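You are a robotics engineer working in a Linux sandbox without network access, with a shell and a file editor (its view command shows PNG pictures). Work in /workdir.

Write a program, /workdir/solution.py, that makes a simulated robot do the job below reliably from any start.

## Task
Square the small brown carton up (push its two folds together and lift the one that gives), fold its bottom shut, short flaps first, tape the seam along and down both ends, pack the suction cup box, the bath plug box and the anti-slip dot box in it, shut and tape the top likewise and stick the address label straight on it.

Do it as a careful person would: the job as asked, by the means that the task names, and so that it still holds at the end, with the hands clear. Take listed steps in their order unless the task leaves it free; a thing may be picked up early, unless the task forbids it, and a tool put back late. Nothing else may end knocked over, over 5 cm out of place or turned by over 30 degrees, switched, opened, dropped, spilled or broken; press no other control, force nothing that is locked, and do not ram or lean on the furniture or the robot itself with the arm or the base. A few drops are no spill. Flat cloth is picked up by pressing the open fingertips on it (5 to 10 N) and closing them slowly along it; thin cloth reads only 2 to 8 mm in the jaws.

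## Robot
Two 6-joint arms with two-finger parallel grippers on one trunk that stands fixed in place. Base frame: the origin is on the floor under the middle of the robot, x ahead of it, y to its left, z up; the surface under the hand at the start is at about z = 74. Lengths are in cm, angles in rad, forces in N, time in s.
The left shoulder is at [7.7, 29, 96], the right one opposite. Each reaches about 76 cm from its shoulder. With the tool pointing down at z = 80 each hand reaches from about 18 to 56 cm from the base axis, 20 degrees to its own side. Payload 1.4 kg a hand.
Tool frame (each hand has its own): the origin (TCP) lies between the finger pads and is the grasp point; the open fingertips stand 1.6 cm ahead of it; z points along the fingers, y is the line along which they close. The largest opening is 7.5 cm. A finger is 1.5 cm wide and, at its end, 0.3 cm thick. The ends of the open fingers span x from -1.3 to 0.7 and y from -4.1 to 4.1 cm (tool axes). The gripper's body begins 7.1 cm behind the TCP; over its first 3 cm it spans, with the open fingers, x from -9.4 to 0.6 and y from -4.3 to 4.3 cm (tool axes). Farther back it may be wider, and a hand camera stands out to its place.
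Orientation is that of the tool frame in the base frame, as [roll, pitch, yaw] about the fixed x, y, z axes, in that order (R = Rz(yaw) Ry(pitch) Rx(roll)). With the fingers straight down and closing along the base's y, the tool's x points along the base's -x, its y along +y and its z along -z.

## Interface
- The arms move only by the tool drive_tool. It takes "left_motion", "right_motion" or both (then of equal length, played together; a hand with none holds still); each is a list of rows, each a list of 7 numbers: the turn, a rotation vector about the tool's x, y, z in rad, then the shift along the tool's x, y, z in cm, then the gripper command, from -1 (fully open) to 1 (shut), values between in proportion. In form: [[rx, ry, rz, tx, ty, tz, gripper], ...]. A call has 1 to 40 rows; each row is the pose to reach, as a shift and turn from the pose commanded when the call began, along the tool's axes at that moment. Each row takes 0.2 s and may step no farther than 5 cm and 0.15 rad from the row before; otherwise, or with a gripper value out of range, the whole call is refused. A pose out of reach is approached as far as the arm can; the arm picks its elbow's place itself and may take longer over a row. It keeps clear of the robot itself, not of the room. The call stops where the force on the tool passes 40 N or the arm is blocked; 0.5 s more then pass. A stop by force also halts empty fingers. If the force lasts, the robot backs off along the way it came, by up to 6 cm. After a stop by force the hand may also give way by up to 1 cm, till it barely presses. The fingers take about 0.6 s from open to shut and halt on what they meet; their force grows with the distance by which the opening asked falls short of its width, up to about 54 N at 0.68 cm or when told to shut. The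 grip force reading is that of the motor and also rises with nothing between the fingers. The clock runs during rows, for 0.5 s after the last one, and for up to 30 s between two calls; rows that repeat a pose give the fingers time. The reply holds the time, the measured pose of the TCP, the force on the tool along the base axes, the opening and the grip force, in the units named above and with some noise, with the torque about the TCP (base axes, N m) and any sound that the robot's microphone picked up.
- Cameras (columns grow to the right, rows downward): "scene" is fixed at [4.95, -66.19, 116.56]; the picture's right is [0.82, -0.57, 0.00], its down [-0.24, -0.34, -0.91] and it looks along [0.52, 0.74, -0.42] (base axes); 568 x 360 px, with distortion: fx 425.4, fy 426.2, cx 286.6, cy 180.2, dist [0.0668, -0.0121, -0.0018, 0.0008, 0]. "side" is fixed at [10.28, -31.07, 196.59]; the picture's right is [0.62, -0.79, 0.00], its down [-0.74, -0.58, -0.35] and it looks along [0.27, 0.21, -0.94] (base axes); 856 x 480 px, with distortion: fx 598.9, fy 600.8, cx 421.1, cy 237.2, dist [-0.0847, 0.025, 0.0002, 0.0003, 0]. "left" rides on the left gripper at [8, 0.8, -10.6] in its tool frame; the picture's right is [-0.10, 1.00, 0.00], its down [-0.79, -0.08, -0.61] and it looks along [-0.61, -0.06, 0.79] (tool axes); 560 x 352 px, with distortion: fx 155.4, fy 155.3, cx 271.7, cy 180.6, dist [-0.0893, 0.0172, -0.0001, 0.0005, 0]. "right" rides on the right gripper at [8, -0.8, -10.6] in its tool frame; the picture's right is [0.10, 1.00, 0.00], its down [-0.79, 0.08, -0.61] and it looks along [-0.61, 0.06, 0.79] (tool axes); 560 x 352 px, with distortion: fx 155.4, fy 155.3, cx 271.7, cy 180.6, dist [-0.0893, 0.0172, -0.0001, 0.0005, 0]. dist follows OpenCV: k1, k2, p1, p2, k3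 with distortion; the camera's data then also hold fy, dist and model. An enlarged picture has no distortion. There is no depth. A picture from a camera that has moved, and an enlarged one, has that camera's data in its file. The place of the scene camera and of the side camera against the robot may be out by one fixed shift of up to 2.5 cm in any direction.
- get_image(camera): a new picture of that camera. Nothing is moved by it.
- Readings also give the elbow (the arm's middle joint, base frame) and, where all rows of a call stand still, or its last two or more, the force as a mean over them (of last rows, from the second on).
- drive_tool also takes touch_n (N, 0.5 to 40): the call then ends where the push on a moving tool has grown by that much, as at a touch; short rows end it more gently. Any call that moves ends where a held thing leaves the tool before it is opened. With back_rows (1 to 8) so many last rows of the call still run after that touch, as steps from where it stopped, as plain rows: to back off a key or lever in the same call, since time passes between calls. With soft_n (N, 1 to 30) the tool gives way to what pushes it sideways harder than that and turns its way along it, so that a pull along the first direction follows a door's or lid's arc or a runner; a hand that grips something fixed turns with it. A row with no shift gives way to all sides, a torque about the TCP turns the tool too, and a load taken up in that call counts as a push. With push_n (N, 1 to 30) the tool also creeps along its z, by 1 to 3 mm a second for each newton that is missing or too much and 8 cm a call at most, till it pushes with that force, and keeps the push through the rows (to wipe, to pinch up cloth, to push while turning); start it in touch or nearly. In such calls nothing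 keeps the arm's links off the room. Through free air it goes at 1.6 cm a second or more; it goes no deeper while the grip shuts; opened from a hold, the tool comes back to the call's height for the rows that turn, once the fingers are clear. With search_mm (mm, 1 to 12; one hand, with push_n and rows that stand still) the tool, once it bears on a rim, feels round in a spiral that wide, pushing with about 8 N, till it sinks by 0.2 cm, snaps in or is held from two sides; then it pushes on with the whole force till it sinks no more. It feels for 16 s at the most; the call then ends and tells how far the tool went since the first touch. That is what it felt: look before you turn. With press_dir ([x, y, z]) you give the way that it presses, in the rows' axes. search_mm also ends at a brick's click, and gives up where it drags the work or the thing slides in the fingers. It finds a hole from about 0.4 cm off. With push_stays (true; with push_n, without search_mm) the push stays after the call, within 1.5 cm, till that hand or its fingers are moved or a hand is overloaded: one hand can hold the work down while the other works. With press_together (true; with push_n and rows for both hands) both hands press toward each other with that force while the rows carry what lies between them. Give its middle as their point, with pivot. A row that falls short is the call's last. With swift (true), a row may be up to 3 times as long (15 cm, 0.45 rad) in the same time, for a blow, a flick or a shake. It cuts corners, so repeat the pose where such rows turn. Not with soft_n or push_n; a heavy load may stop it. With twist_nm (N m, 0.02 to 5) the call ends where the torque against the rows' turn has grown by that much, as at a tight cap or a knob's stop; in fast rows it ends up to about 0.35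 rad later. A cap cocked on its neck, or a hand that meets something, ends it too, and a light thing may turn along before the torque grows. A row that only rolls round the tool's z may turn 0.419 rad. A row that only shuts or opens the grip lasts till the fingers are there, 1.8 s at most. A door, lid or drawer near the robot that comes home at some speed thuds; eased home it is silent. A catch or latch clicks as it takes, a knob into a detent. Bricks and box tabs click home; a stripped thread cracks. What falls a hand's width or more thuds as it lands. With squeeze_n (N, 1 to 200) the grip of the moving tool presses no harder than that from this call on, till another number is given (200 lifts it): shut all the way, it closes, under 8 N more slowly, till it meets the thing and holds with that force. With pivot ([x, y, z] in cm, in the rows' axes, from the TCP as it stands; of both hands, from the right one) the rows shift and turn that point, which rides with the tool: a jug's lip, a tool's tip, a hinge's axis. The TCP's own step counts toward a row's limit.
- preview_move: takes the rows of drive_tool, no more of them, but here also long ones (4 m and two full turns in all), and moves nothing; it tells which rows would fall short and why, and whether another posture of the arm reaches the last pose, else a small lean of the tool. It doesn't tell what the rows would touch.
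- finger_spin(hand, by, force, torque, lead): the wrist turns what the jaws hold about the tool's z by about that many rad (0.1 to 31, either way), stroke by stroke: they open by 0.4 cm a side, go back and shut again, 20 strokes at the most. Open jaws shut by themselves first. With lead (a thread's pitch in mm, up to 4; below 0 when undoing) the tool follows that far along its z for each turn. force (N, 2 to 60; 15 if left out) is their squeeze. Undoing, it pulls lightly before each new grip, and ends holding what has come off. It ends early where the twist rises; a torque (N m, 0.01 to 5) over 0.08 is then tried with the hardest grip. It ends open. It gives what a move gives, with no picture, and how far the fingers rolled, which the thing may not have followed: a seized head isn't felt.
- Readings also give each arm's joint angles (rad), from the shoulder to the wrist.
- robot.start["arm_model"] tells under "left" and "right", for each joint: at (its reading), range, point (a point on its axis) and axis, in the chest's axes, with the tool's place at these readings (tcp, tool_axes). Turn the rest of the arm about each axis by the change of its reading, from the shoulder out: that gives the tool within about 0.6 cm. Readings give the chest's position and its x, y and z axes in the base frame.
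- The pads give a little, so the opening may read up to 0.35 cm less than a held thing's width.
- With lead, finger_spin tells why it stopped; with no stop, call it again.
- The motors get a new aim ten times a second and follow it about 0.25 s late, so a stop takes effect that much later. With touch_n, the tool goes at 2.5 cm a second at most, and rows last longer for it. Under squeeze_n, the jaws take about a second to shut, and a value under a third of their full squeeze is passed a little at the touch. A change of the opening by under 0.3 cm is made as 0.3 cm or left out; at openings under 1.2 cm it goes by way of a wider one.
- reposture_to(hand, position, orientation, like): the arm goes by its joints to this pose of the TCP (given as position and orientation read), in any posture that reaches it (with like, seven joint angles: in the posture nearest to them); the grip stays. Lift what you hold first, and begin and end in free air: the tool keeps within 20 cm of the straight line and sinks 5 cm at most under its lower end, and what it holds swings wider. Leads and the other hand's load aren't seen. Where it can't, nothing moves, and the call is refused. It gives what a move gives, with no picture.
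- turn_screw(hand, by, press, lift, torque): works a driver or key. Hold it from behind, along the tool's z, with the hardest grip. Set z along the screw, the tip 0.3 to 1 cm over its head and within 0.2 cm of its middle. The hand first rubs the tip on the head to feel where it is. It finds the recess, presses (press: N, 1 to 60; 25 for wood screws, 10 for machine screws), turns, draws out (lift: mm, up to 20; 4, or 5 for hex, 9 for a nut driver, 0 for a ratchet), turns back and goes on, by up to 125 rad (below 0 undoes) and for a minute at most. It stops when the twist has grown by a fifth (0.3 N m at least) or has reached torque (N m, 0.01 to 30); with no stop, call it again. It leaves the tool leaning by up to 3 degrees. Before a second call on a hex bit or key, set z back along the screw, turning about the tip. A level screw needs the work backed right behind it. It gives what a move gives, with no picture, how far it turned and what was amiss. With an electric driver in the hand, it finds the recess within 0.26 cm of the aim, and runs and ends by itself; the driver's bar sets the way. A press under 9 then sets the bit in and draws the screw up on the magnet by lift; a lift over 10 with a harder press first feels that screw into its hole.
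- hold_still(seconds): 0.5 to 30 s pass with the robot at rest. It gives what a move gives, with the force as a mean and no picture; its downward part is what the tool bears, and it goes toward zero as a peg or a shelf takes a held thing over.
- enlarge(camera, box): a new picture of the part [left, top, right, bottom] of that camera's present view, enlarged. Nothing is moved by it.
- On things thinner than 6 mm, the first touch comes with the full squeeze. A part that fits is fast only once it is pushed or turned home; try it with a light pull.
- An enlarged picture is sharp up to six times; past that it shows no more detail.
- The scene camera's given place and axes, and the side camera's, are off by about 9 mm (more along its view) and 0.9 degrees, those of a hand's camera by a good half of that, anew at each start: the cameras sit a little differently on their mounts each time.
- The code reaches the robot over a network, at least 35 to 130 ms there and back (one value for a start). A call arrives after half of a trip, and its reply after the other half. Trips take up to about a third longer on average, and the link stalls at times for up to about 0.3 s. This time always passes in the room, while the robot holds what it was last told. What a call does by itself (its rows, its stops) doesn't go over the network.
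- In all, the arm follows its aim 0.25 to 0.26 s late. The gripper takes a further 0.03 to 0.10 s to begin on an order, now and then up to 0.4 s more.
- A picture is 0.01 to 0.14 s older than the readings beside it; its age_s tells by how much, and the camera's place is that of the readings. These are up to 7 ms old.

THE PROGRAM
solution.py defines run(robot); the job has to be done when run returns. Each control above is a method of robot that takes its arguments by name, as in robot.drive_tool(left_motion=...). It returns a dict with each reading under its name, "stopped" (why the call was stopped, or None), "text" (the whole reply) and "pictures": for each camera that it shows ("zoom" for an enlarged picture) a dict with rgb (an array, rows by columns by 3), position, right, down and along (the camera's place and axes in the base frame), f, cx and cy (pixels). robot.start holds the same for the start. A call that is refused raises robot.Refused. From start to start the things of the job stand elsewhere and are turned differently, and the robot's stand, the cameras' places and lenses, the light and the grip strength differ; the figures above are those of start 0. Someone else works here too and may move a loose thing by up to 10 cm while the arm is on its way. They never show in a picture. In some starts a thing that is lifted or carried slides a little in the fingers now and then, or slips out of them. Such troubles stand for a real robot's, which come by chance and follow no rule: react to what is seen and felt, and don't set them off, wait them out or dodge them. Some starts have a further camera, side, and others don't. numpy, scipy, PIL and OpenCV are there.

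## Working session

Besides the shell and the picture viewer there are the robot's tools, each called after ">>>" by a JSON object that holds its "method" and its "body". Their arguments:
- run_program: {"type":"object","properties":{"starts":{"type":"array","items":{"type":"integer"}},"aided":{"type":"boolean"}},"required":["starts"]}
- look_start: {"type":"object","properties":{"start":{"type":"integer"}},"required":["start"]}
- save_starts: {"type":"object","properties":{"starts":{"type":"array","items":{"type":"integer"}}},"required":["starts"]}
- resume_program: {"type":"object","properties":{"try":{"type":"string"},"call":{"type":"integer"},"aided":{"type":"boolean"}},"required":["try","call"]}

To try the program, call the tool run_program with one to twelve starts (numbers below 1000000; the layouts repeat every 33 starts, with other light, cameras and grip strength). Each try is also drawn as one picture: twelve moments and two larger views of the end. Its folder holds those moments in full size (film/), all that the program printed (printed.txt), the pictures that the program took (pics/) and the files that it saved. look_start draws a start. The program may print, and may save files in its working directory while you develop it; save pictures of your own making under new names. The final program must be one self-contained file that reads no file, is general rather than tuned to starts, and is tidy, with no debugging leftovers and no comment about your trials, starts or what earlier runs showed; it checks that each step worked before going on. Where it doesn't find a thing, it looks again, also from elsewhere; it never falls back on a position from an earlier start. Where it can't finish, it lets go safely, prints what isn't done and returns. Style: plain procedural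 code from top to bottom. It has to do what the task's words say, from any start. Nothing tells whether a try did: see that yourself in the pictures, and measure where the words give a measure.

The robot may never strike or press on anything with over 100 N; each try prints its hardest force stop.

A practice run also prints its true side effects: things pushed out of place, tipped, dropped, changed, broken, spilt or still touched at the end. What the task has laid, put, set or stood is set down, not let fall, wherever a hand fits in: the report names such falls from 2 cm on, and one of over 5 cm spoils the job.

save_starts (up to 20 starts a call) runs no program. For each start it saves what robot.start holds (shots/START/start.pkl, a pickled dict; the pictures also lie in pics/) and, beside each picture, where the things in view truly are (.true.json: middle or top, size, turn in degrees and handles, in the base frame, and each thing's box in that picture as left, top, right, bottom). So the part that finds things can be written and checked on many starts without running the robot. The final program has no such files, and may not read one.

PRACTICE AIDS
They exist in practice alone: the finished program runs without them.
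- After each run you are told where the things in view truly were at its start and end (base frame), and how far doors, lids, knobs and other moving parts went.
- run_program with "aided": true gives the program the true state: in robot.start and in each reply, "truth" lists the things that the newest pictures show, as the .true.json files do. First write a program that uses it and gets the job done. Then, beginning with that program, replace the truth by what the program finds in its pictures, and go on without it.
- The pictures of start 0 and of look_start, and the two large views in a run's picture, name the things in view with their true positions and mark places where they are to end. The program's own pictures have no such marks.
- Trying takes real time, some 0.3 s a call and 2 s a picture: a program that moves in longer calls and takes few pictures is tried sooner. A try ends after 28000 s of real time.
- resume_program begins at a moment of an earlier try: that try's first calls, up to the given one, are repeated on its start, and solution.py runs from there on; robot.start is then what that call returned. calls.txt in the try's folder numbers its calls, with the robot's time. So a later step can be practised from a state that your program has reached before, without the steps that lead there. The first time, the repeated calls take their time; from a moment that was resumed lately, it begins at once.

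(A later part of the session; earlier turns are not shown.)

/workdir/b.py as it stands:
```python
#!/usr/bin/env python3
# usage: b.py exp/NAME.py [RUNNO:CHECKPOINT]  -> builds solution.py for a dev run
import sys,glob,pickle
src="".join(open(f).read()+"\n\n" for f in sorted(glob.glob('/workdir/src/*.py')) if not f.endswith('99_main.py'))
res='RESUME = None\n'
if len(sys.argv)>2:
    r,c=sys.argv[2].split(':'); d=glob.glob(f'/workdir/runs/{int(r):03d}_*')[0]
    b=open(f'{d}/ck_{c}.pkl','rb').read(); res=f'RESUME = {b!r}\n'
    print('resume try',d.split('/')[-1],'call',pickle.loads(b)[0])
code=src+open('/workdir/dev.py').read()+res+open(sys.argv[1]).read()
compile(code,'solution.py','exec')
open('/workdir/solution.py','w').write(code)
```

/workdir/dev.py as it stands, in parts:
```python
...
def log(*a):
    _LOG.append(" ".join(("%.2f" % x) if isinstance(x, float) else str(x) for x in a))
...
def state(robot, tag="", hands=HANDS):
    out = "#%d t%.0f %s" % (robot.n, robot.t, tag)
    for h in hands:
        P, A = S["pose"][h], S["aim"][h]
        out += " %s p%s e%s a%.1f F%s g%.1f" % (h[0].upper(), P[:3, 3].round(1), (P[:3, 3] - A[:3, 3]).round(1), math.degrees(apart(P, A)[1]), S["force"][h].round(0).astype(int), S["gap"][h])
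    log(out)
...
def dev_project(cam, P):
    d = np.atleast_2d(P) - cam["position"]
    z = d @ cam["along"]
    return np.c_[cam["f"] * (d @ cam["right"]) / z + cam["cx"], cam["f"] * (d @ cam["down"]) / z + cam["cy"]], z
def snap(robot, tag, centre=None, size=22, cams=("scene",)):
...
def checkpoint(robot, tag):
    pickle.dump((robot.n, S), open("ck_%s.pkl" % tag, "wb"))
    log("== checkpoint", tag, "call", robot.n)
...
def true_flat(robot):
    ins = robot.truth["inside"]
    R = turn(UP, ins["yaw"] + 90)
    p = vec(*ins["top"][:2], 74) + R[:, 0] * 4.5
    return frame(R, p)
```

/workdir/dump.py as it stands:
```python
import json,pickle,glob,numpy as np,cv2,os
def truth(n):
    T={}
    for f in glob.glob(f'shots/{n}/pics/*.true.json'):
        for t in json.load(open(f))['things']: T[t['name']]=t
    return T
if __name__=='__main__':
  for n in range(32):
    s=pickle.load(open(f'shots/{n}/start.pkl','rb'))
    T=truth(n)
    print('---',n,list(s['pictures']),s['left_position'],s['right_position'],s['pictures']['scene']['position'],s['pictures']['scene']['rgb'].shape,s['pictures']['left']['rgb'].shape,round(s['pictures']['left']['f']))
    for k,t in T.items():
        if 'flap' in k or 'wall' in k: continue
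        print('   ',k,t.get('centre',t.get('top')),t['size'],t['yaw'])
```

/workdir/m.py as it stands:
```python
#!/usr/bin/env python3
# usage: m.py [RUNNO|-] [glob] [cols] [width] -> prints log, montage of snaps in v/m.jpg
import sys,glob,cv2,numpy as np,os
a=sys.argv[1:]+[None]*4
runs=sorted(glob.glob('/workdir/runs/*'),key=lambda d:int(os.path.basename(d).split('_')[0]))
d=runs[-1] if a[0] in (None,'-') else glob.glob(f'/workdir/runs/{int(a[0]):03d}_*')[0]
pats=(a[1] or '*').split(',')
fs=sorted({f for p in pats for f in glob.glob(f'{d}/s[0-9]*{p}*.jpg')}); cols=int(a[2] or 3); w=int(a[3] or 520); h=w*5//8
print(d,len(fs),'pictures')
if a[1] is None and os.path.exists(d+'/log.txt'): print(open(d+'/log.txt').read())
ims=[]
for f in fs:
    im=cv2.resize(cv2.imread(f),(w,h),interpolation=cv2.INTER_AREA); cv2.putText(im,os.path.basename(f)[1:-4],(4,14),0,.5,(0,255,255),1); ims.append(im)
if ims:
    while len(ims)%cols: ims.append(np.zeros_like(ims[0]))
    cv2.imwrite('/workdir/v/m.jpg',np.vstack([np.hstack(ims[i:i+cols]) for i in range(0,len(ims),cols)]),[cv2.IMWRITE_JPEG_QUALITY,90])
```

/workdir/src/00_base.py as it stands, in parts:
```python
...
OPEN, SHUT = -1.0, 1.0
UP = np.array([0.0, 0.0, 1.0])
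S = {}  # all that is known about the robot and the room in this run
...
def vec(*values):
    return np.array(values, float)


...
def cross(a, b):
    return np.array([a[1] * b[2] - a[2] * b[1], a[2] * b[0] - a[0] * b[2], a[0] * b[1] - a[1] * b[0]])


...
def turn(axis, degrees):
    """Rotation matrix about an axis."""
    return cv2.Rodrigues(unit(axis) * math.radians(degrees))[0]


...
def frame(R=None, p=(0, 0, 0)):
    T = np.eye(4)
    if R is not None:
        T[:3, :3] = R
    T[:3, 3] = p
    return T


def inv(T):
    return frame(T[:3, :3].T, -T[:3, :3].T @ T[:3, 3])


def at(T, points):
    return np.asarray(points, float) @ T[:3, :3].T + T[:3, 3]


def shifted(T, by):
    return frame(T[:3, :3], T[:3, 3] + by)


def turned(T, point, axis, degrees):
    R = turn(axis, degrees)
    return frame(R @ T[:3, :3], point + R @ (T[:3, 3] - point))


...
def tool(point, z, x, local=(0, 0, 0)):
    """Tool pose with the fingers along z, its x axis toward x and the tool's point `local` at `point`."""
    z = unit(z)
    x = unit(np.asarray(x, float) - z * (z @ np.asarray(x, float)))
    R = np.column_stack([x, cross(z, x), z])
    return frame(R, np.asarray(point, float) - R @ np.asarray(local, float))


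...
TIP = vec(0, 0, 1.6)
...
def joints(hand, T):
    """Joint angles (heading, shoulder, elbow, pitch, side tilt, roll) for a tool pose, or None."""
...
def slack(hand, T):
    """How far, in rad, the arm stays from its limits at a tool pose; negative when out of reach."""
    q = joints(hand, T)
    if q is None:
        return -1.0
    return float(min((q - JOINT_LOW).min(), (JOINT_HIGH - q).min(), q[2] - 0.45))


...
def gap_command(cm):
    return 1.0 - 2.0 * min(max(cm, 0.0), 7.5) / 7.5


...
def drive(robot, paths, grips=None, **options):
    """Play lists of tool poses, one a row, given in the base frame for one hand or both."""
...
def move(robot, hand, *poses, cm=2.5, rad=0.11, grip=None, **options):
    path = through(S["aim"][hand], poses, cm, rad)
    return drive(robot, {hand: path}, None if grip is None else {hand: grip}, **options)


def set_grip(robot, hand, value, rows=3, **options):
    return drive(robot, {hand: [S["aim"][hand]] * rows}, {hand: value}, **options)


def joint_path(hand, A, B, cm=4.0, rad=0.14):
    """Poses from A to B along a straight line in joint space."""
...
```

```bash
cd /workdir && cat >> dev.py <<'E'
def hzoom(robot, tag, hand, centre, size):
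    pic = robot.get_image(camera=hand)["pictures"][hand]
    cam = {k: np.array(v) for k, v in pic.items() if k != "rgb"}
    uv, z = dev_project(cam, centre)
    r = cam["f"] * size / z[0]
    H, W = pic["rgb"].shape[:2]
    box = [max(0, uv[0, 0] - r), max(0, uv[0, 1] - r * .62), min(W, uv[0, 0] + r), min(H, uv[0, 1] + r * .62)]
    pic = robot.enlarge(camera=hand, box=[int(b) for b in box])["pictures"]["zoom"]
    cv2.imwrite("s%03d_%s_%s.jpg" % (robot.n, tag, hand), pic["rgb"][:, :, ::-1], [cv2.IMWRITE_JPEG_QUALITY, 92])
def tr(robot, *names):
    for k, t in robot.truth.items():
        if any(n in k for n in names): log("     ", {a: b for a, b in t.items() if a != "box"})
E
cat > exp/g1.py <<'E'
def experiment(robot):
    G = frame(turn(UP, 12), (56.2, -48, 76.9)) @ frame(None, (3.6, 0.75, 0)); S["G"] = G
    F = true_flat(robot); S["F"] = F
    S["dev_centre"] = at(G, (0, 0, 0))
    roller = at(G, (10.55, -5.86, 0))
    # look at the nose from above and from its left
    move(robot, "right", tool(at(G, (10, -4, 12)), G[:3, :3] @ vec(0.3, 0, -1), G[:3, :3] @ vec(1, 0, 0) * -1)); state(robot, "look", ["right"])
    tr(robot, "gun", "tape")
    hzoom(robot, "a", "right", roller, 8)
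    hzoom(robot, "a", "right", at(G, (-3, 0, 0)), 18)
    move(robot, "right", tool(at(G, (12, -2, 8)), -UP, G[:3, :3] @ vec(0, 1, 0))); state(robot, "look", ["right"])
    hzoom(robot, "b", "right", roller, 7)
    move(robot, "right", tool(at(G, (-12, -2.8, 12)), -UP, G[:3, :3] @ vec(-1, 0, 0)), grip=gap_command(6)); state(robot, "above", ["right"])
    snap(robot, "above", cams=["right"])
    checkpoint(robot, "above")
    move(robot, "right", tool(at(G, (-8.5, -2.8, 6)), G[:3, :3] @ vec(0.3, 0, -1), G[:3, :3] @ vec(1, 0, 0) * -1))
    snap(robot, "above", cams=["right", "scene", "side"])
    tr(robot, "gun", "tape")
E
./b.py exp/g1.py
```

```text
(no output)
```

>>> {"method": "run_program", "body": {"starts": [0], "aided": true}}

```text
start 0: the program ran to its end; ended at 10 s after 14 calls; force stops 0; side effects: none; picture: runs/016_start0/film.png
truly, at the start (base frame, cm): suction cup box middle [30.2, 14.2, 75.8], turned -61.0 degrees; small brown carton inside top [39.8, -7.0, 81.8], turned -87.0 degrees; bath plug box middle [47.3, 17.1, 75.5], turned 116.0 degrees; anti-slip dot box middle [32.8, 26.1, 75.3], turned 164.0 degrees; address label middle [60.8, 14.3, 81.5], turned -78.0 degrees; small brown carton left bottom flap middle [35.6, -3.7, 74.8], turned to 0.0 degrees (shut 90.0, open 0.0); small brown carton front bottom flap middle [35.4, -7.3, 74.2], turned to 0.0 degrees (shut 90.0, open 0.0); small brown carton back bottom flap middle [36.1, -22.2, 75.1], turned to 0.0 degrees (shut 90.0, open 0.0); small brown carton left wall middle [44.1, -3.3, 74.8], turned to 2.0 degrees (shut 90.0, open 0.0); small brown carton right bottom flap middle [36.6, -25.7, 74.4], turned to -0.0 degrees (shut 90.0, open 0.0); small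 brown carton back wall middle [44.9, -21.8, 75.1], turned to 178.0 degrees (shut 90.0, open 0.0); small brown carton right wall middle [45.1, -25.3, 74.4], turned to 2.0 degrees (shut 90.0, open 0.0); small brown carton left top flap middle [52.6, -2.9, 74.8], turned to 0.0 degrees (shut 90.0, open 0.0); small brown carton front top flap middle [53.1, -6.4, 74.2], turned to 0.0 degrees (shut 90.0, open 0.0); small brown carton back top flap middle [53.8, -21.4, 75.1], turned to 0.0 degrees (shut 90.0, open 0.0); label feeder middle [64.1, 15.0, 77.7], turned -78.0 degrees
truly, at the end (base frame, cm): suction cup box middle [30.2, 14.2, 75.8], turned -61.0 degrees; small brown carton inside top [39.8, -7.0, 81.8], turned -87.0 degrees; bath plug box middle [47.3, 17.1, 75.5], turned 116.0 degrees; anti-slip dot box middle [32.8, 26.1, 75.3], turned 164.0 degrees; address label middle [60.8, 14.3, 81.5], turned -78.0 degrees; blue tape gun middle [56.2, -48.0, 76.9], turned 12.0 degrees; wrapping paper stack middle [62.7, -65.6, 75.2], turned -87.0 degrees; small brown carton right top flap middle [53.6, -24.9, 74.4], turned to -0.0 degrees (shut 90.0, open 0.0); small brown carton right wall middle [45.1, -25.3, 74.4], turned to 2.0 degrees (shut 90.0, open 0.0); small brown carton right bottom flap middle [36.6, -25.7, 74.4], turned to -0.0 degrees (shut 90.0, open 0.0); small brown carton back top flap middle [53.8, -21.4, 75.1], turned to 0.0 degrees (shut 90.0, open 0.0); small brown carton back wall middle [44.9, -21.8, 75.1], turned to 178.0 degrees (shut 90.0, open 0.0); small brown carton left bottom flap middle [35.6, -3.7, 74.8], turned to 0.0 degrees (shut 90.0, open 0.0); small brown carton left wall middle [44.1, -3.3, 74.8], turned to 2.0 degrees (shut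 90.0, open 0.0); small brown carton back bottom flap middle [36.1, -22.2, 75.1], turned to 0.0 degrees (shut 90.0, open 0.0); small brown carton front bottom flap middle [35.4, -7.3, 74.2], turned to 0.0 degrees (shut 90.0, open 0.0)
truly, parts that move: small brown carton left bottom flap turns from 90 (shut) to 0 (open) degrees: 0 at the start, 0 to 0 on the way, 0 at the end; small brown carton front bottom flap turns from 90 (shut) to 0 (open) degrees: 0 at the start, 0 to 0 on the way, 0 at the end; small brown carton back bottom flap turns from 90 (shut) to 0 (open) degrees: 0 at the start, 0 to 0 on the way, 0 at the end; small brown carton left wall turns from 90 (shut) to 0 (open) degrees: 2 at the start, 2 to 2 on the way, 2 at the end; small brown carton right bottom flap turns from 90 (shut) to 0 (open) degrees: -0 at the start, -0 to -0 on the way, -0 at the end; small brown carton back wall turns from 90 (shut) to 0 (open) degrees: 178 at the start, 178 to 178 on the way, 178 at the end; small brown carton right wall turns from 90 (shut) to 0 (open) degrees: 2 at the start, 2 to 2 on the way, 2 at the end; small brown carton left top flap turns from 90 (shut) to 0 (open) degrees: 0 at the start, 0 to 0 on the way, 0 at the end
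```

```bash
cd /workdir && ./m.py - "" 3 600
```

```text
/workdir/runs/016_start0 7 pictures
```

View /workdir/v/m.jpg

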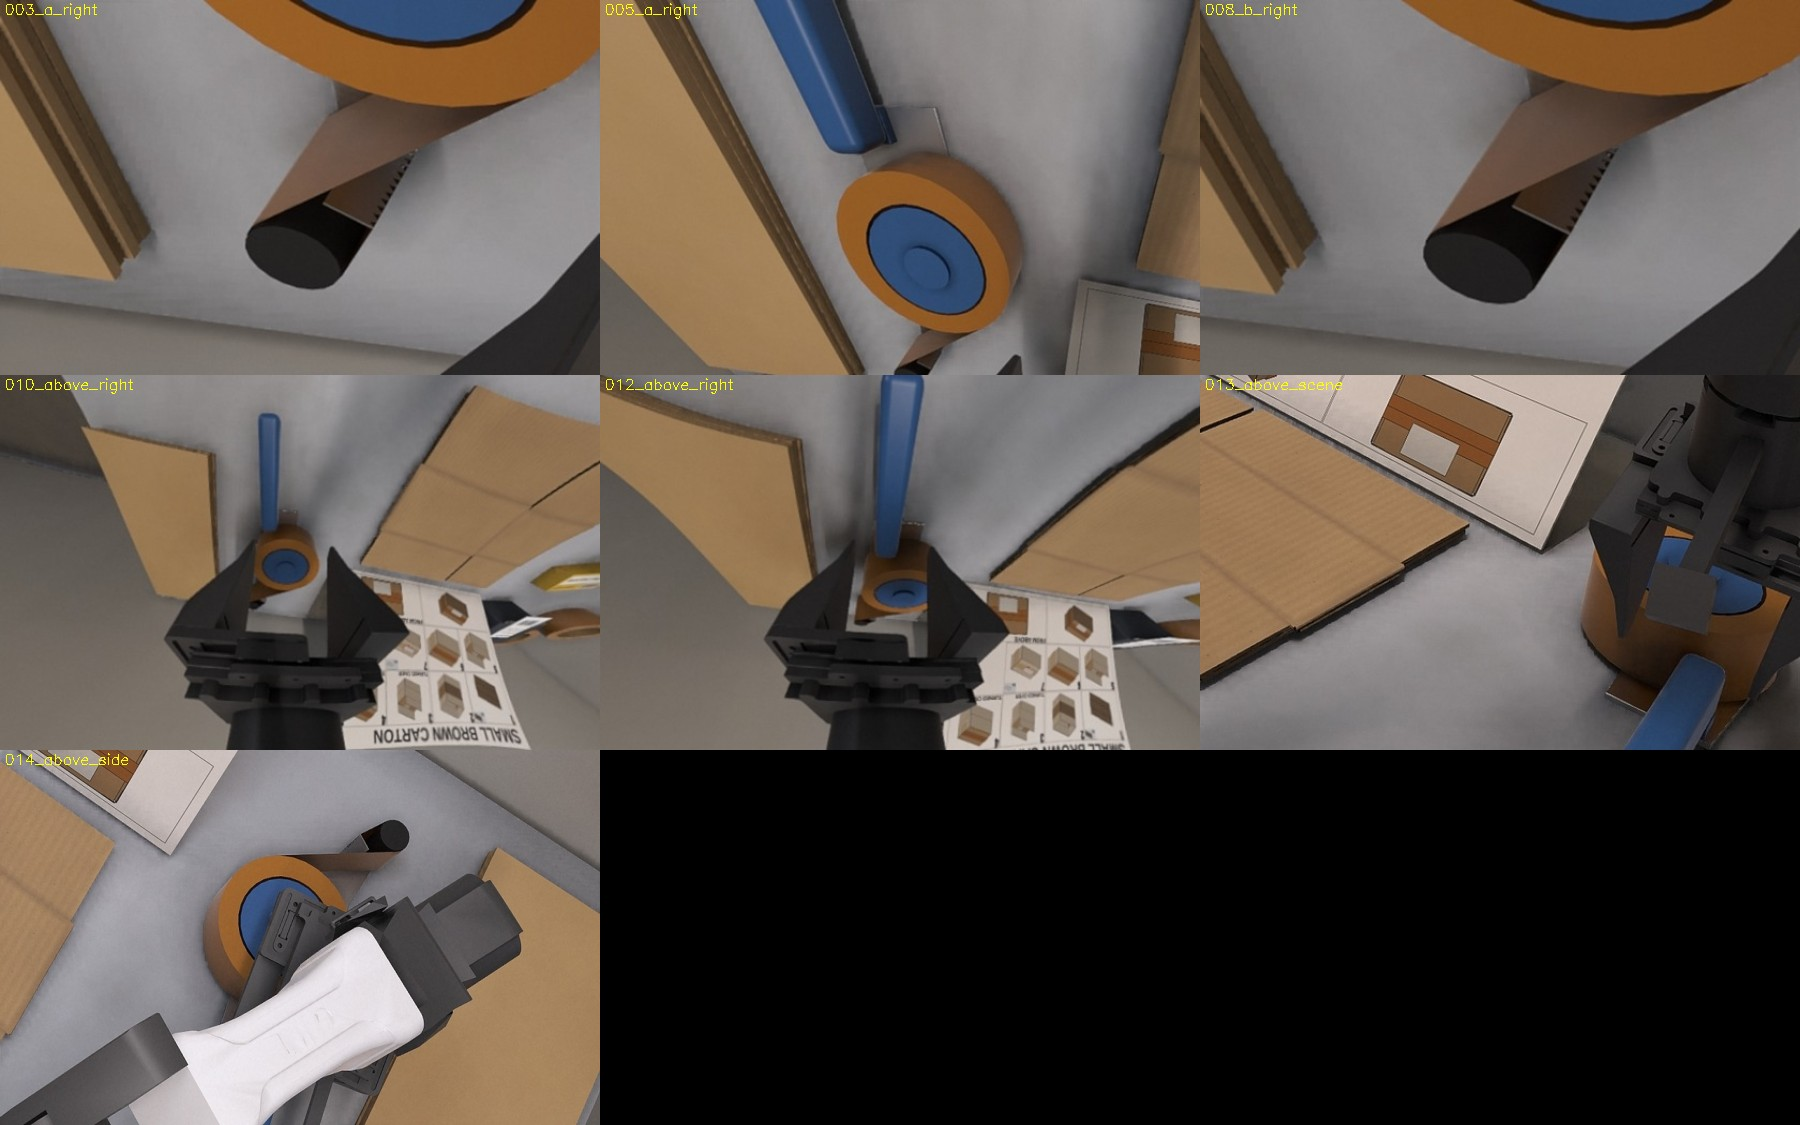

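```bash
cd /workdir && ./m.py | head -20; cat > k1.py <<'E'
exec(open('src/00_base.py').read())
ROLLER=vec(10.55,-5.86,0)
def grip(kind,g,x=-8.5):
    a=math.radians(g)
    return tool((x,-2.8,0),(math.sin(a),0,-math.cos(a)),(-1 if kind==1 else 1,0,0))
def gunpose(B,s,h,nu):
    # B: box frame, x = travel direction, z up, origin at top centre. nu: nose from straight down, positive toward travel
    a=math.radians(nu); X=vec(math.sin(a),0,-math.cos(a)); Y=vec(-math.cos(a),0,-math.sin(a))
    R=np.column_stack([X,Y,cross(X,Y)])
    return B@frame(R,vec(s,0,h)-R@ROLLER)
KEY=[(-12.2,-5,5),(-12.2,0,5),(-11,1.2,0),(0,1.2,-25),(11,1.2,-50),(12.2,-5,-60),(12.2,-5,-35)]
if __name__=='__main__':
  for H in (91.6,84.1):
   for kind,g in [(1,0),(1,15),(1,25),(1,40),(1,55),(2,0),(2,25),(2,-25)]:
    out=[]
    for yaw in range(30,301,15):
        B=frame(turn(UP,yaw),(42,-10,H))
        sl=[slack('right',gunpose(B,*k)@grip(kind,g)) for k in KEY]
        out.append("%d:%.2f(%d)"%(yaw,min(sl),np.argmin(sl)) if min(sl)>-.25 else "")
    print(H,kind,g," ".join(o for o in out if o))
E
python3 k1.py
```

```text
/workdir/runs/016_start0 7 pictures
   #1 drive_tool right hand out of reach, approached as far as the arm can: row 17 (row 17: joint 4 at its end (1 is at the shoulder); short by 1.0 cm and 0.0 rad)
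#1 t4 look R p[ 55.4 -34.4  92.4] e[0. 0. 0.] a0.0 F[-3  1  0] g7.5
      {'name': 'blue tape gun', 'centre': [56.2, -48.0, 76.9], 'size': [30.7, 12.5, 5.8], 'yaw': 12.0, 'tilt': 0, 'foot_top_z': [74.0, 79.8], 'handles': [[47.5, -51.7, 76.9]]}
   #6 drive_tool right hand out of reach, approached as far as the arm can: row 1 (row 1: joint 4 at its end (1 is at the shoulder); short by 1.3 cm and 0.087 rad)
#6 t6 look R p[ 55.4 -34.5  91.9] e[0. 0. 0.] a0.0 F[1 0 1] g7.5
   #9 drive_tool right hand out of reach, approached as far as the arm can: row 7 (row 7: joint 4 at its end (1 is at the shoulder); short by 1.2 cm and 0.017 rad)
#9 t8 above R p[ 49.9 -48.5  89.8] e[0. 0. 0.] a0.0 F[-2  1  0] g6.0
== checkpoint above call 10
      {'name': 'blue tape gun', 'centre': [56.2, -48.0, 76.9], 'size': [30.7, 12.5, 5.8], 'yaw': 12.0, 'tilt': 0, 'foot_top_z': [74.0, 79.8], 'handles': [[47.5, -51.7, 76.9]]}
real time 9 s, calls 14, sim 10 s

91.6 1 0 
91.6 1 15 
91.6 1 25 
91.6 1 40 
91.6 1 55 
91.6 2 0 90:0.33(5) 105:0.48(0) 120:0.48(5) 135:0.34(5) 150:0.17(5) 165:-0.11(5)
91.6 2 25 105:0.22(5) 120:0.31(5) 135:0.43(5) 150:0.49(1)
91.6 2 -25 
84.1 1 0 
84.1 1 15 
84.1 1 25 
84.1 1 40 
84.1 1 55 
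84.1 2 0 90:0.14(0) 105:0.31(0) 120:0.22(5) 135:-0.03(5)
84.1 2 25 105:0.22(5) 120:0.31(5) 135:0.43(5) 150:0.40(5) 165:-0.00(5)
84.1 2 -25 
```

```bash
cd /workdir && cat > top.py <<'E'
import pickle,numpy as np,cv2,sys
from dump import truth
def proj(c,P):
    d=P-np.array(c['position']); z=d@np.array(c['along']); x=d@np.array(c['right'])/z; y=d@np.array(c['down'])/z
    k=c.get('dist',[0]*5); r=x*x+y*y; g=1+k[0]*r+k[1]*r*r+k[4]*r**3
    u=c['f']*(x*g+2*k[2]*x*y+k[3]*(r+2*x*x))+c['cx']; v=c.get('fy',c['f'])*(y*g+k[2]*(r+2*y*y)+2*k[3]*x*y)+c['cy']
    u[(z<1)|(r>2)]=-99
    return u,v
def top(c,z=76,s=2.6):
    X,Y=np.meshgrid(np.arange(100,-10,-1/s),np.arange(80,-90,-1/s),indexing='ij')
    u,v=proj(c,np.stack([X,Y,np.full_like(X,z)],-1))
    return cv2.remap(c['rgb'][:,:,::-1].copy(),u.astype('f'),v.astype('f'),cv2.INTER_LINEAR)
if __name__=='__main__':
  for part in range(2):
    ims=[]
    for n in range(part*16,part*16+16):
        s=pickle.load(open(f'shots/{n}/start.pkl','rb'))
        cams=sorted([s['pictures'][k] for k in ('scene','side') if k in s['pictures']],key=lambda c:c['along'][2])
        a=top(cams[0]); b=top(cams[-1]); a[a.sum(2)==0]=b[a.sum(2)==0]
        for y in (30,-30): cv2.circle(a,(int((80-y)*2.6),int(94*2.6)),4,(0,0,255),-1)
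        cv2.putText(a,str(n),(4,20),0,.7,(0,255,255),2); ims.append(a)
    cv2.imwrite(f'v/top{part}.jpg',np.vstack([np.hstack(ims[i:i+4]) for i in range(0,16,4)]),[1,88])
E
python3 top.py
```

```text
(no output)
```

View /workdir/v/top0.jpg

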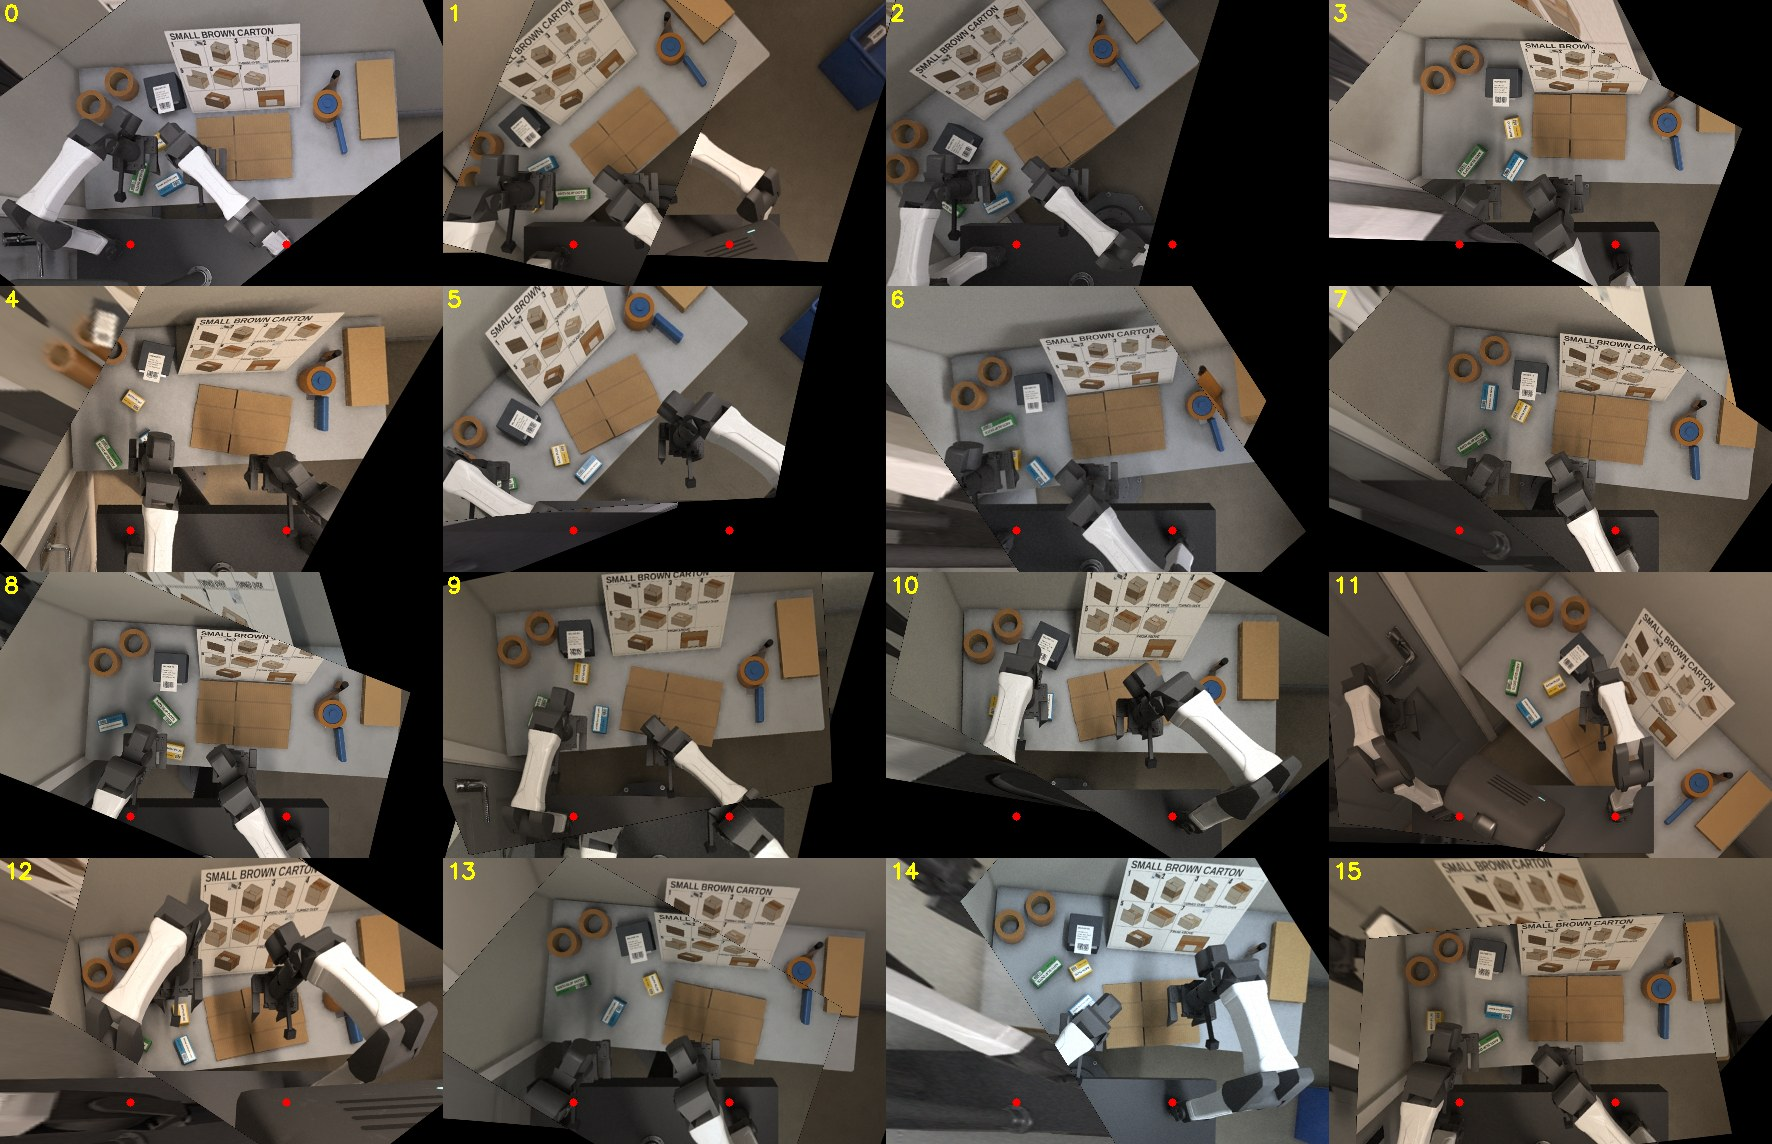

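View /workdir/v/top1.jpg

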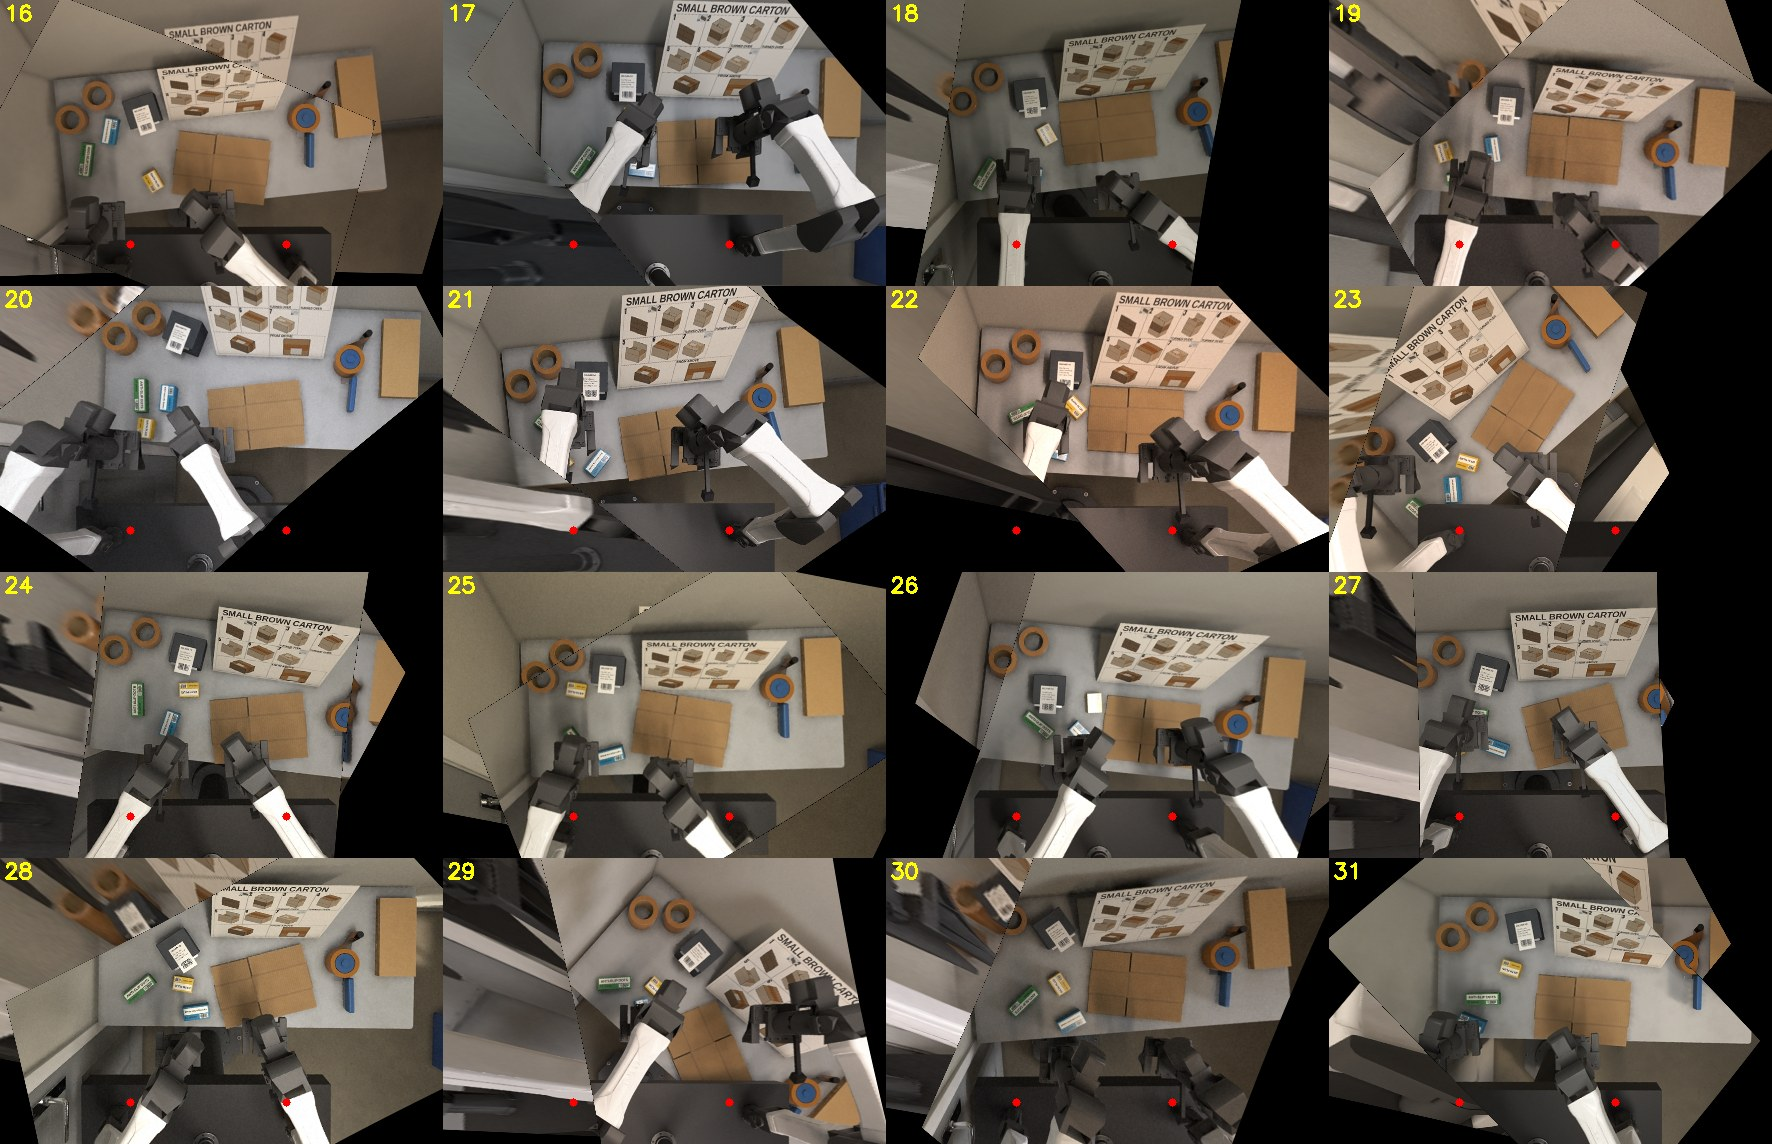

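```bash
cd /workdir && cat > exp/g2.py <<'E'
ROLLER = vec(10.55, -5.86, 0)
def gun_grip(kind, g, x=-8.5, z=-0.5):
    a = math.radians(g)
    return tool((x, -2.8, z), (math.sin(a), 0, -math.cos(a)), (-1 if kind == 1 else 1, 0, 0))
def gunpose(B, s, h, nu):
    a = math.radians(nu); X = vec(math.sin(a), 0, -math.cos(a)); Y = vec(-math.cos(a), 0, -math.sin(a))
    R = np.column_stack([X, Y, cross(X, Y)])
    return B @ frame(R, vec(s, 0, h) - R @ ROLLER)
def jmove(robot, hand, *poses, **kw):
    path, A = [], S["aim"][hand]
    for T in poses:
        if slack(hand, T) < 0: log("SLACK", hand, slack(hand, T), joints(hand, T))
        path += joint_path(hand, A, T); A = T
    return drive(robot, {hand: path}, **kw)
def experiment(robot):
    G = frame(turn(UP, 12), (56.2, -48, 76.9)) @ frame(None, (3.6, 0.75, 0))
    F = true_flat(robot); S["F"] = F
    S["dev_centre"] = at(G, (-5, 0, 3))
    g1 = gun_grip(1, 25)
    jmove(robot, "right", shifted(G @ g1, UP * 8), grips={"right": gap_command(6)})
    move(robot, "right", G @ g1); state(robot, "at", ["right"])
    set_grip(robot, "right", SHUT, 5); state(robot, "shut", ["right"]); tr(robot, "gun")
    snap(robot, "shut", size=16, cams=["scene", "right"])
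    move(robot, "right", shifted(G @ g1, UP * 4)); robot.hold_still(seconds=1); state(robot, "lift", ["right"]); tr(robot, "gun")
    G2 = shifted(turned(G, at(G, (-18, -3, 0)), UP, 36), vec(-3, -2, 0))
    move(robot, "right", shifted(G2 @ g1, UP * 4), G2 @ g1); state(robot, "put", ["right"]); tr(robot, "gun")
    set_grip(robot, "right", gap_command(6))
    move(robot, "right", shifted(G2 @ g1, UP * 9))
    t = robot.truth["blue tape gun"]; G2 = frame(turn(UP, t["yaw"]), t["centre"]) @ frame(None, (3.6, 0.75, 0)); S["G"] = G2
    g2 = gun_grip(2, 10, x=-8)
    log("q", joints("right", G2 @ g2))
    jmove(robot, "right", shifted(G2 @ g2, UP * 8))
    checkpoint(robot, "parked")
    move(robot, "right", G2 @ g2); state(robot, "at", ["right"])
    set_grip(robot, "right", SHUT, 5); state(robot, "shut", ["right"]); tr(robot, "gun")
    S["held"] = inv(G2) @ S["pose"]["right"]
    snap(robot, "shut2", size=16, cams=["scene", "right"])
    move(robot, "right", shifted(G2 @ g2, UP * 10)); robot.hold_still(seconds=1); state(robot, "lift", ["right"]); tr(robot, "gun")
    snap(robot, "lift", size=20)
    B = F @ frame(turn(UP, 90), (0, -8, 0.9)); S["B"] = B
    jmove(robot, "left", F @ tool((0, 9, 10), (0, -.5, -1), (-1, 0, 0), TIP), grips={"left": SHUT})
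    jmove(robot, "right", gunpose(B, -12, 8, -20) @ S["held"]); robot.hold_still(seconds=1); state(robot, "ready", ["right"]); tr(robot, "gun")
    S["dev_centre"] = at(B, (-5, 0, 8))
    snap(robot, "ready", size=22, cams=["scene", "left", "right"])
    checkpoint(robot, "ready")
E
./b.py exp/g2.py
```

```text
(no output)
```

>>> {"method": "run_program", "body": {"starts": [0], "aided": true}}

```text
start 0: the program ran to its end; ended at 38 s after 24 calls; force stops 0; side effects: order gun is still touched; picture: runs/017_start0/film.png
truly, at the start (base frame, cm): suction cup box middle [30.2, 14.2, 75.8], turned -61.0 degrees; small brown carton inside top [39.8, -7.0, 81.8], turned -87.0 degrees; bath plug box middle [47.3, 17.1, 75.5], turned 116.0 degrees; anti-slip dot box middle [32.8, 26.1, 75.3], turned 164.0 degrees; address label middle [60.8, 14.3, 81.5], turned -78.0 degrees; small brown carton left bottom flap middle [35.6, -3.7, 74.8], turned to 0.0 degrees (shut 90.0, open 0.0); small brown carton front bottom flap middle [35.4, -7.3, 74.2], turned to 0.0 degrees (shut 90.0, open 0.0); small brown carton back bottom flap middle [36.1, -22.2, 75.1], turned to 0.0 degrees (shut 90.0, open 0.0); small brown carton left wall middle [44.1, -3.3, 74.8], turned to 2.0 degrees (shut 90.0, open 0.0); small brown carton right bottom flap middle [36.6, -25.7, 74.4], turned to -0.0 degrees (shut 90.0, open 0.0); small brown carton back wall middle [44.9, -21.8, 75.1], turned to 178.0 degrees (shut 90.0, open 0.0); small brown carton right wall middle [45.1, -25.3, 74.4], turned to 2.0 degrees (shut 90.0, open 0.0); small brown carton left top flap middle [52.6, -2.9, 74.8], turned to 0.0 degrees (shut 90.0, open 0.0); small brown carton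 front top flap middle [53.1, -6.4, 74.2], turned to 0.0 degrees (shut 90.0, open 0.0); small brown carton back top flap middle [53.8, -21.4, 75.1], turned to 0.0 degrees (shut 90.0, open 0.0); label feeder middle [64.1, 15.0, 77.7], turned -78.0 degrees
truly, at the end (base frame, cm): small brown carton middle [44.2, -6.8, 74.2], turned -87.0 degrees; suction cup box middle [30.2, 14.2, 75.8], turned -61.0 degrees; small brown carton inside top [39.8, -7.0, 81.8], turned -87.0 degrees; bath plug box middle [47.3, 17.1, 75.5], turned 116.0 degrees; anti-slip dot box middle [32.8, 26.1, 75.3], turned 164.0 degrees; address label middle [60.8, 14.3, 81.5], turned -78.0 degrees; blue tape gun middle [43.9, -26.2, 94.5], turned -107.0 degrees; small brown carton left wall middle [44.1, -3.3, 74.8], turned to 2.0 degrees (shut 90.0, open 0.0); small brown carton left bottom flap middle [35.6, -3.7, 74.8], turned to 0.0 degrees (shut 90.0, open 0.0); small brown carton left top flap middle [52.6, -2.9, 74.8], turned to 0.0 degrees (shut 90.0, open 0.0); small brown carton front bottom flap middle [35.4, -7.3, 74.2], turned to 0.0 degrees (shut 90.0, open 0.0); small brown carton front top flap middle [53.1, -6.4, 74.2], turned to 0.0 degrees (shut 90.0, open 0.0); small brown carton back wall middle [44.9, -21.8, 75.1], turned to 178.0 degrees (shut 90.0, open 0.0); small brown carton right wall middle [45.1, -25.3, 74.4], turned to 2.0 degrees (shut 90.0, open 0.0); small brown carton back bottom flap middle [36.1, -22.2, 75.1], turned to 0.0 degrees (shut 90.0, open 0.0); small brown carton right bottom flap middle [36.6, -25.7, 74.4], turned to 0.0 degrees (shut 90.0, open 0.0)
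truly, parts that move: small brown carton left bottom flap turns from 90 (shut) to 0 (open) degrees: 0 at the start, 0 to 0 on the way, 0 at the end; small brown carton front bottom flap turns from 90 (shut) to 0 (open) degrees: 0 at the start, 0 to 0 on the way, 0 at the end; small brown carton back bottom flap turns from 90 (shut) to 0 (open) degrees: 0 at the start, 0 to 0 on the way, 0 at the end; small brown carton left wall turns from 90 (shut) to 0 (open) degrees: 2 at the start, 2 to 2 on the way, 2 at the end; small brown carton right bottom flap turns from 90 (shut) to 0 (open) degrees: -0 at the start, -0 to -0 on the way, 0 at the end; small brown carton back wall turns from 90 (shut) to 0 (open) degrees: 178 at the start, 178 to 178 on the way, 178 at the end; small brown carton right wall turns from 90 (shut) to 0 (open) degrees: 2 at the start, 2 to 2 on the way, 2 at the end; small brown carton left top flap turns from 90 (shut) to 0 (open) degrees: 0 at the start, 0 to 0 on the way, 0 at the end
```

```bash
cd /workdir && ./m.py
```

```text
/workdir/runs/017_start0 8 pictures
#2 t6 at R p[ 52.  -51.2  77.3] e[ 0.2 -0.2  0.9] a0.7 F[ 0 -1  2] g6.0
#3 t8 shut R p[ 52.1 -51.2  77.3] e[ 0.2 -0.2  0.9] a0.7 F[ 0 -1  2] g2.2
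      {'name': 'blue tape gun', 'centre': [56.3, -48.2, 76.9], 'size': [30.7, 12.5, 5.8], 'yaw': 13.0, 'tilt': 0, 'foot_top_z': [74.0, 79.8], 'handles': [[47.6, -51.9, 76.9]]}
#7 t11 lift R p[ 50.9 -50.6  78. ] e[-0.9  0.4 -2.4] a2.5 F[ 2 -1 -4] g2.2
      {'name': 'blue tape gun', 'centre': [55.1, -47.6, 77.3], 'size': [30.7, 12.5, 5.8], 'yaw': 12.0, 'tilt': 2, 'foot_top_z': [74.0, 80.7], 'handles': [[46.3, -51.3, 77.5]]}
#8 t13 put R p[ 45.4 -48.6  77.2] e[-0.4 -0.6  0.8] a2.1 F[-2 -1  3] g2.2
      {'name': 'blue tape gun', 'centre': [47.3, -43.6, 76.9], 'size': [30.7, 12.5, 5.8], 'yaw': 48.0, 'tilt': 0, 'foot_top_z': [74.0, 79.8], 'handles': [[42.2, -51.7, 76.9]]}
q [-0.59  0.83  1.6   0.69  0.17  1.71]
== checkpoint parked call 11
#12 t23 at R p[ 46.2 -48.2  77.2] e[0.4 0.  0.8] a0.7 F[ 1 -1  1] g6.0
#13 t25 shut R p[ 46.2 -48.2  77.1] e[0.3 0.  0.7] a0.6 F[0 1 2] g2.2
      {'name': 'blue tape gun', 'centre': [47.4, -43.8, 76.9], 'size': [30.7, 12.5, 5.8], 'yaw': 49.0, 'tilt': 0, 'foot_top_z': [74.0, 79.8], 'handles': [[42.5, -52.0, 76.9]]}
#17 t28 lift R p[ 45.1 -48.2  84.2] e[-0.8  0.  -2.2] a3.2 F[-1  1 -6] g2.2
      {'name': 'blue tape gun', 'centre': [46.2, -44.0, 83.7], 'size': [30.7, 12.5, 5.8], 'yaw': 49.0, 'tilt': 4, 'foot_top_z': [79.8, 87.6], 'handles': [[41.3, -52.1, 84.1]]}
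#21 t38 ready R p[ 44.2 -23.1  97.7] e[-0.8  0.  -3.4] a7.0 F[ 4  0 -5] g2.2
      {'name': 'blue tape gun', 'centre': [43.9, -26.2, 94.5], 'size': [30.7, 12.5, 5.8], 'yaw': -107.0, 'tilt': 82, 'foot_top_z': [77.7, 111.3], 'handles': [[44.8, -21.2, 102.5]]}
== checkpoint ready call 24
real time 35 s, calls 24, sim 38 s
```

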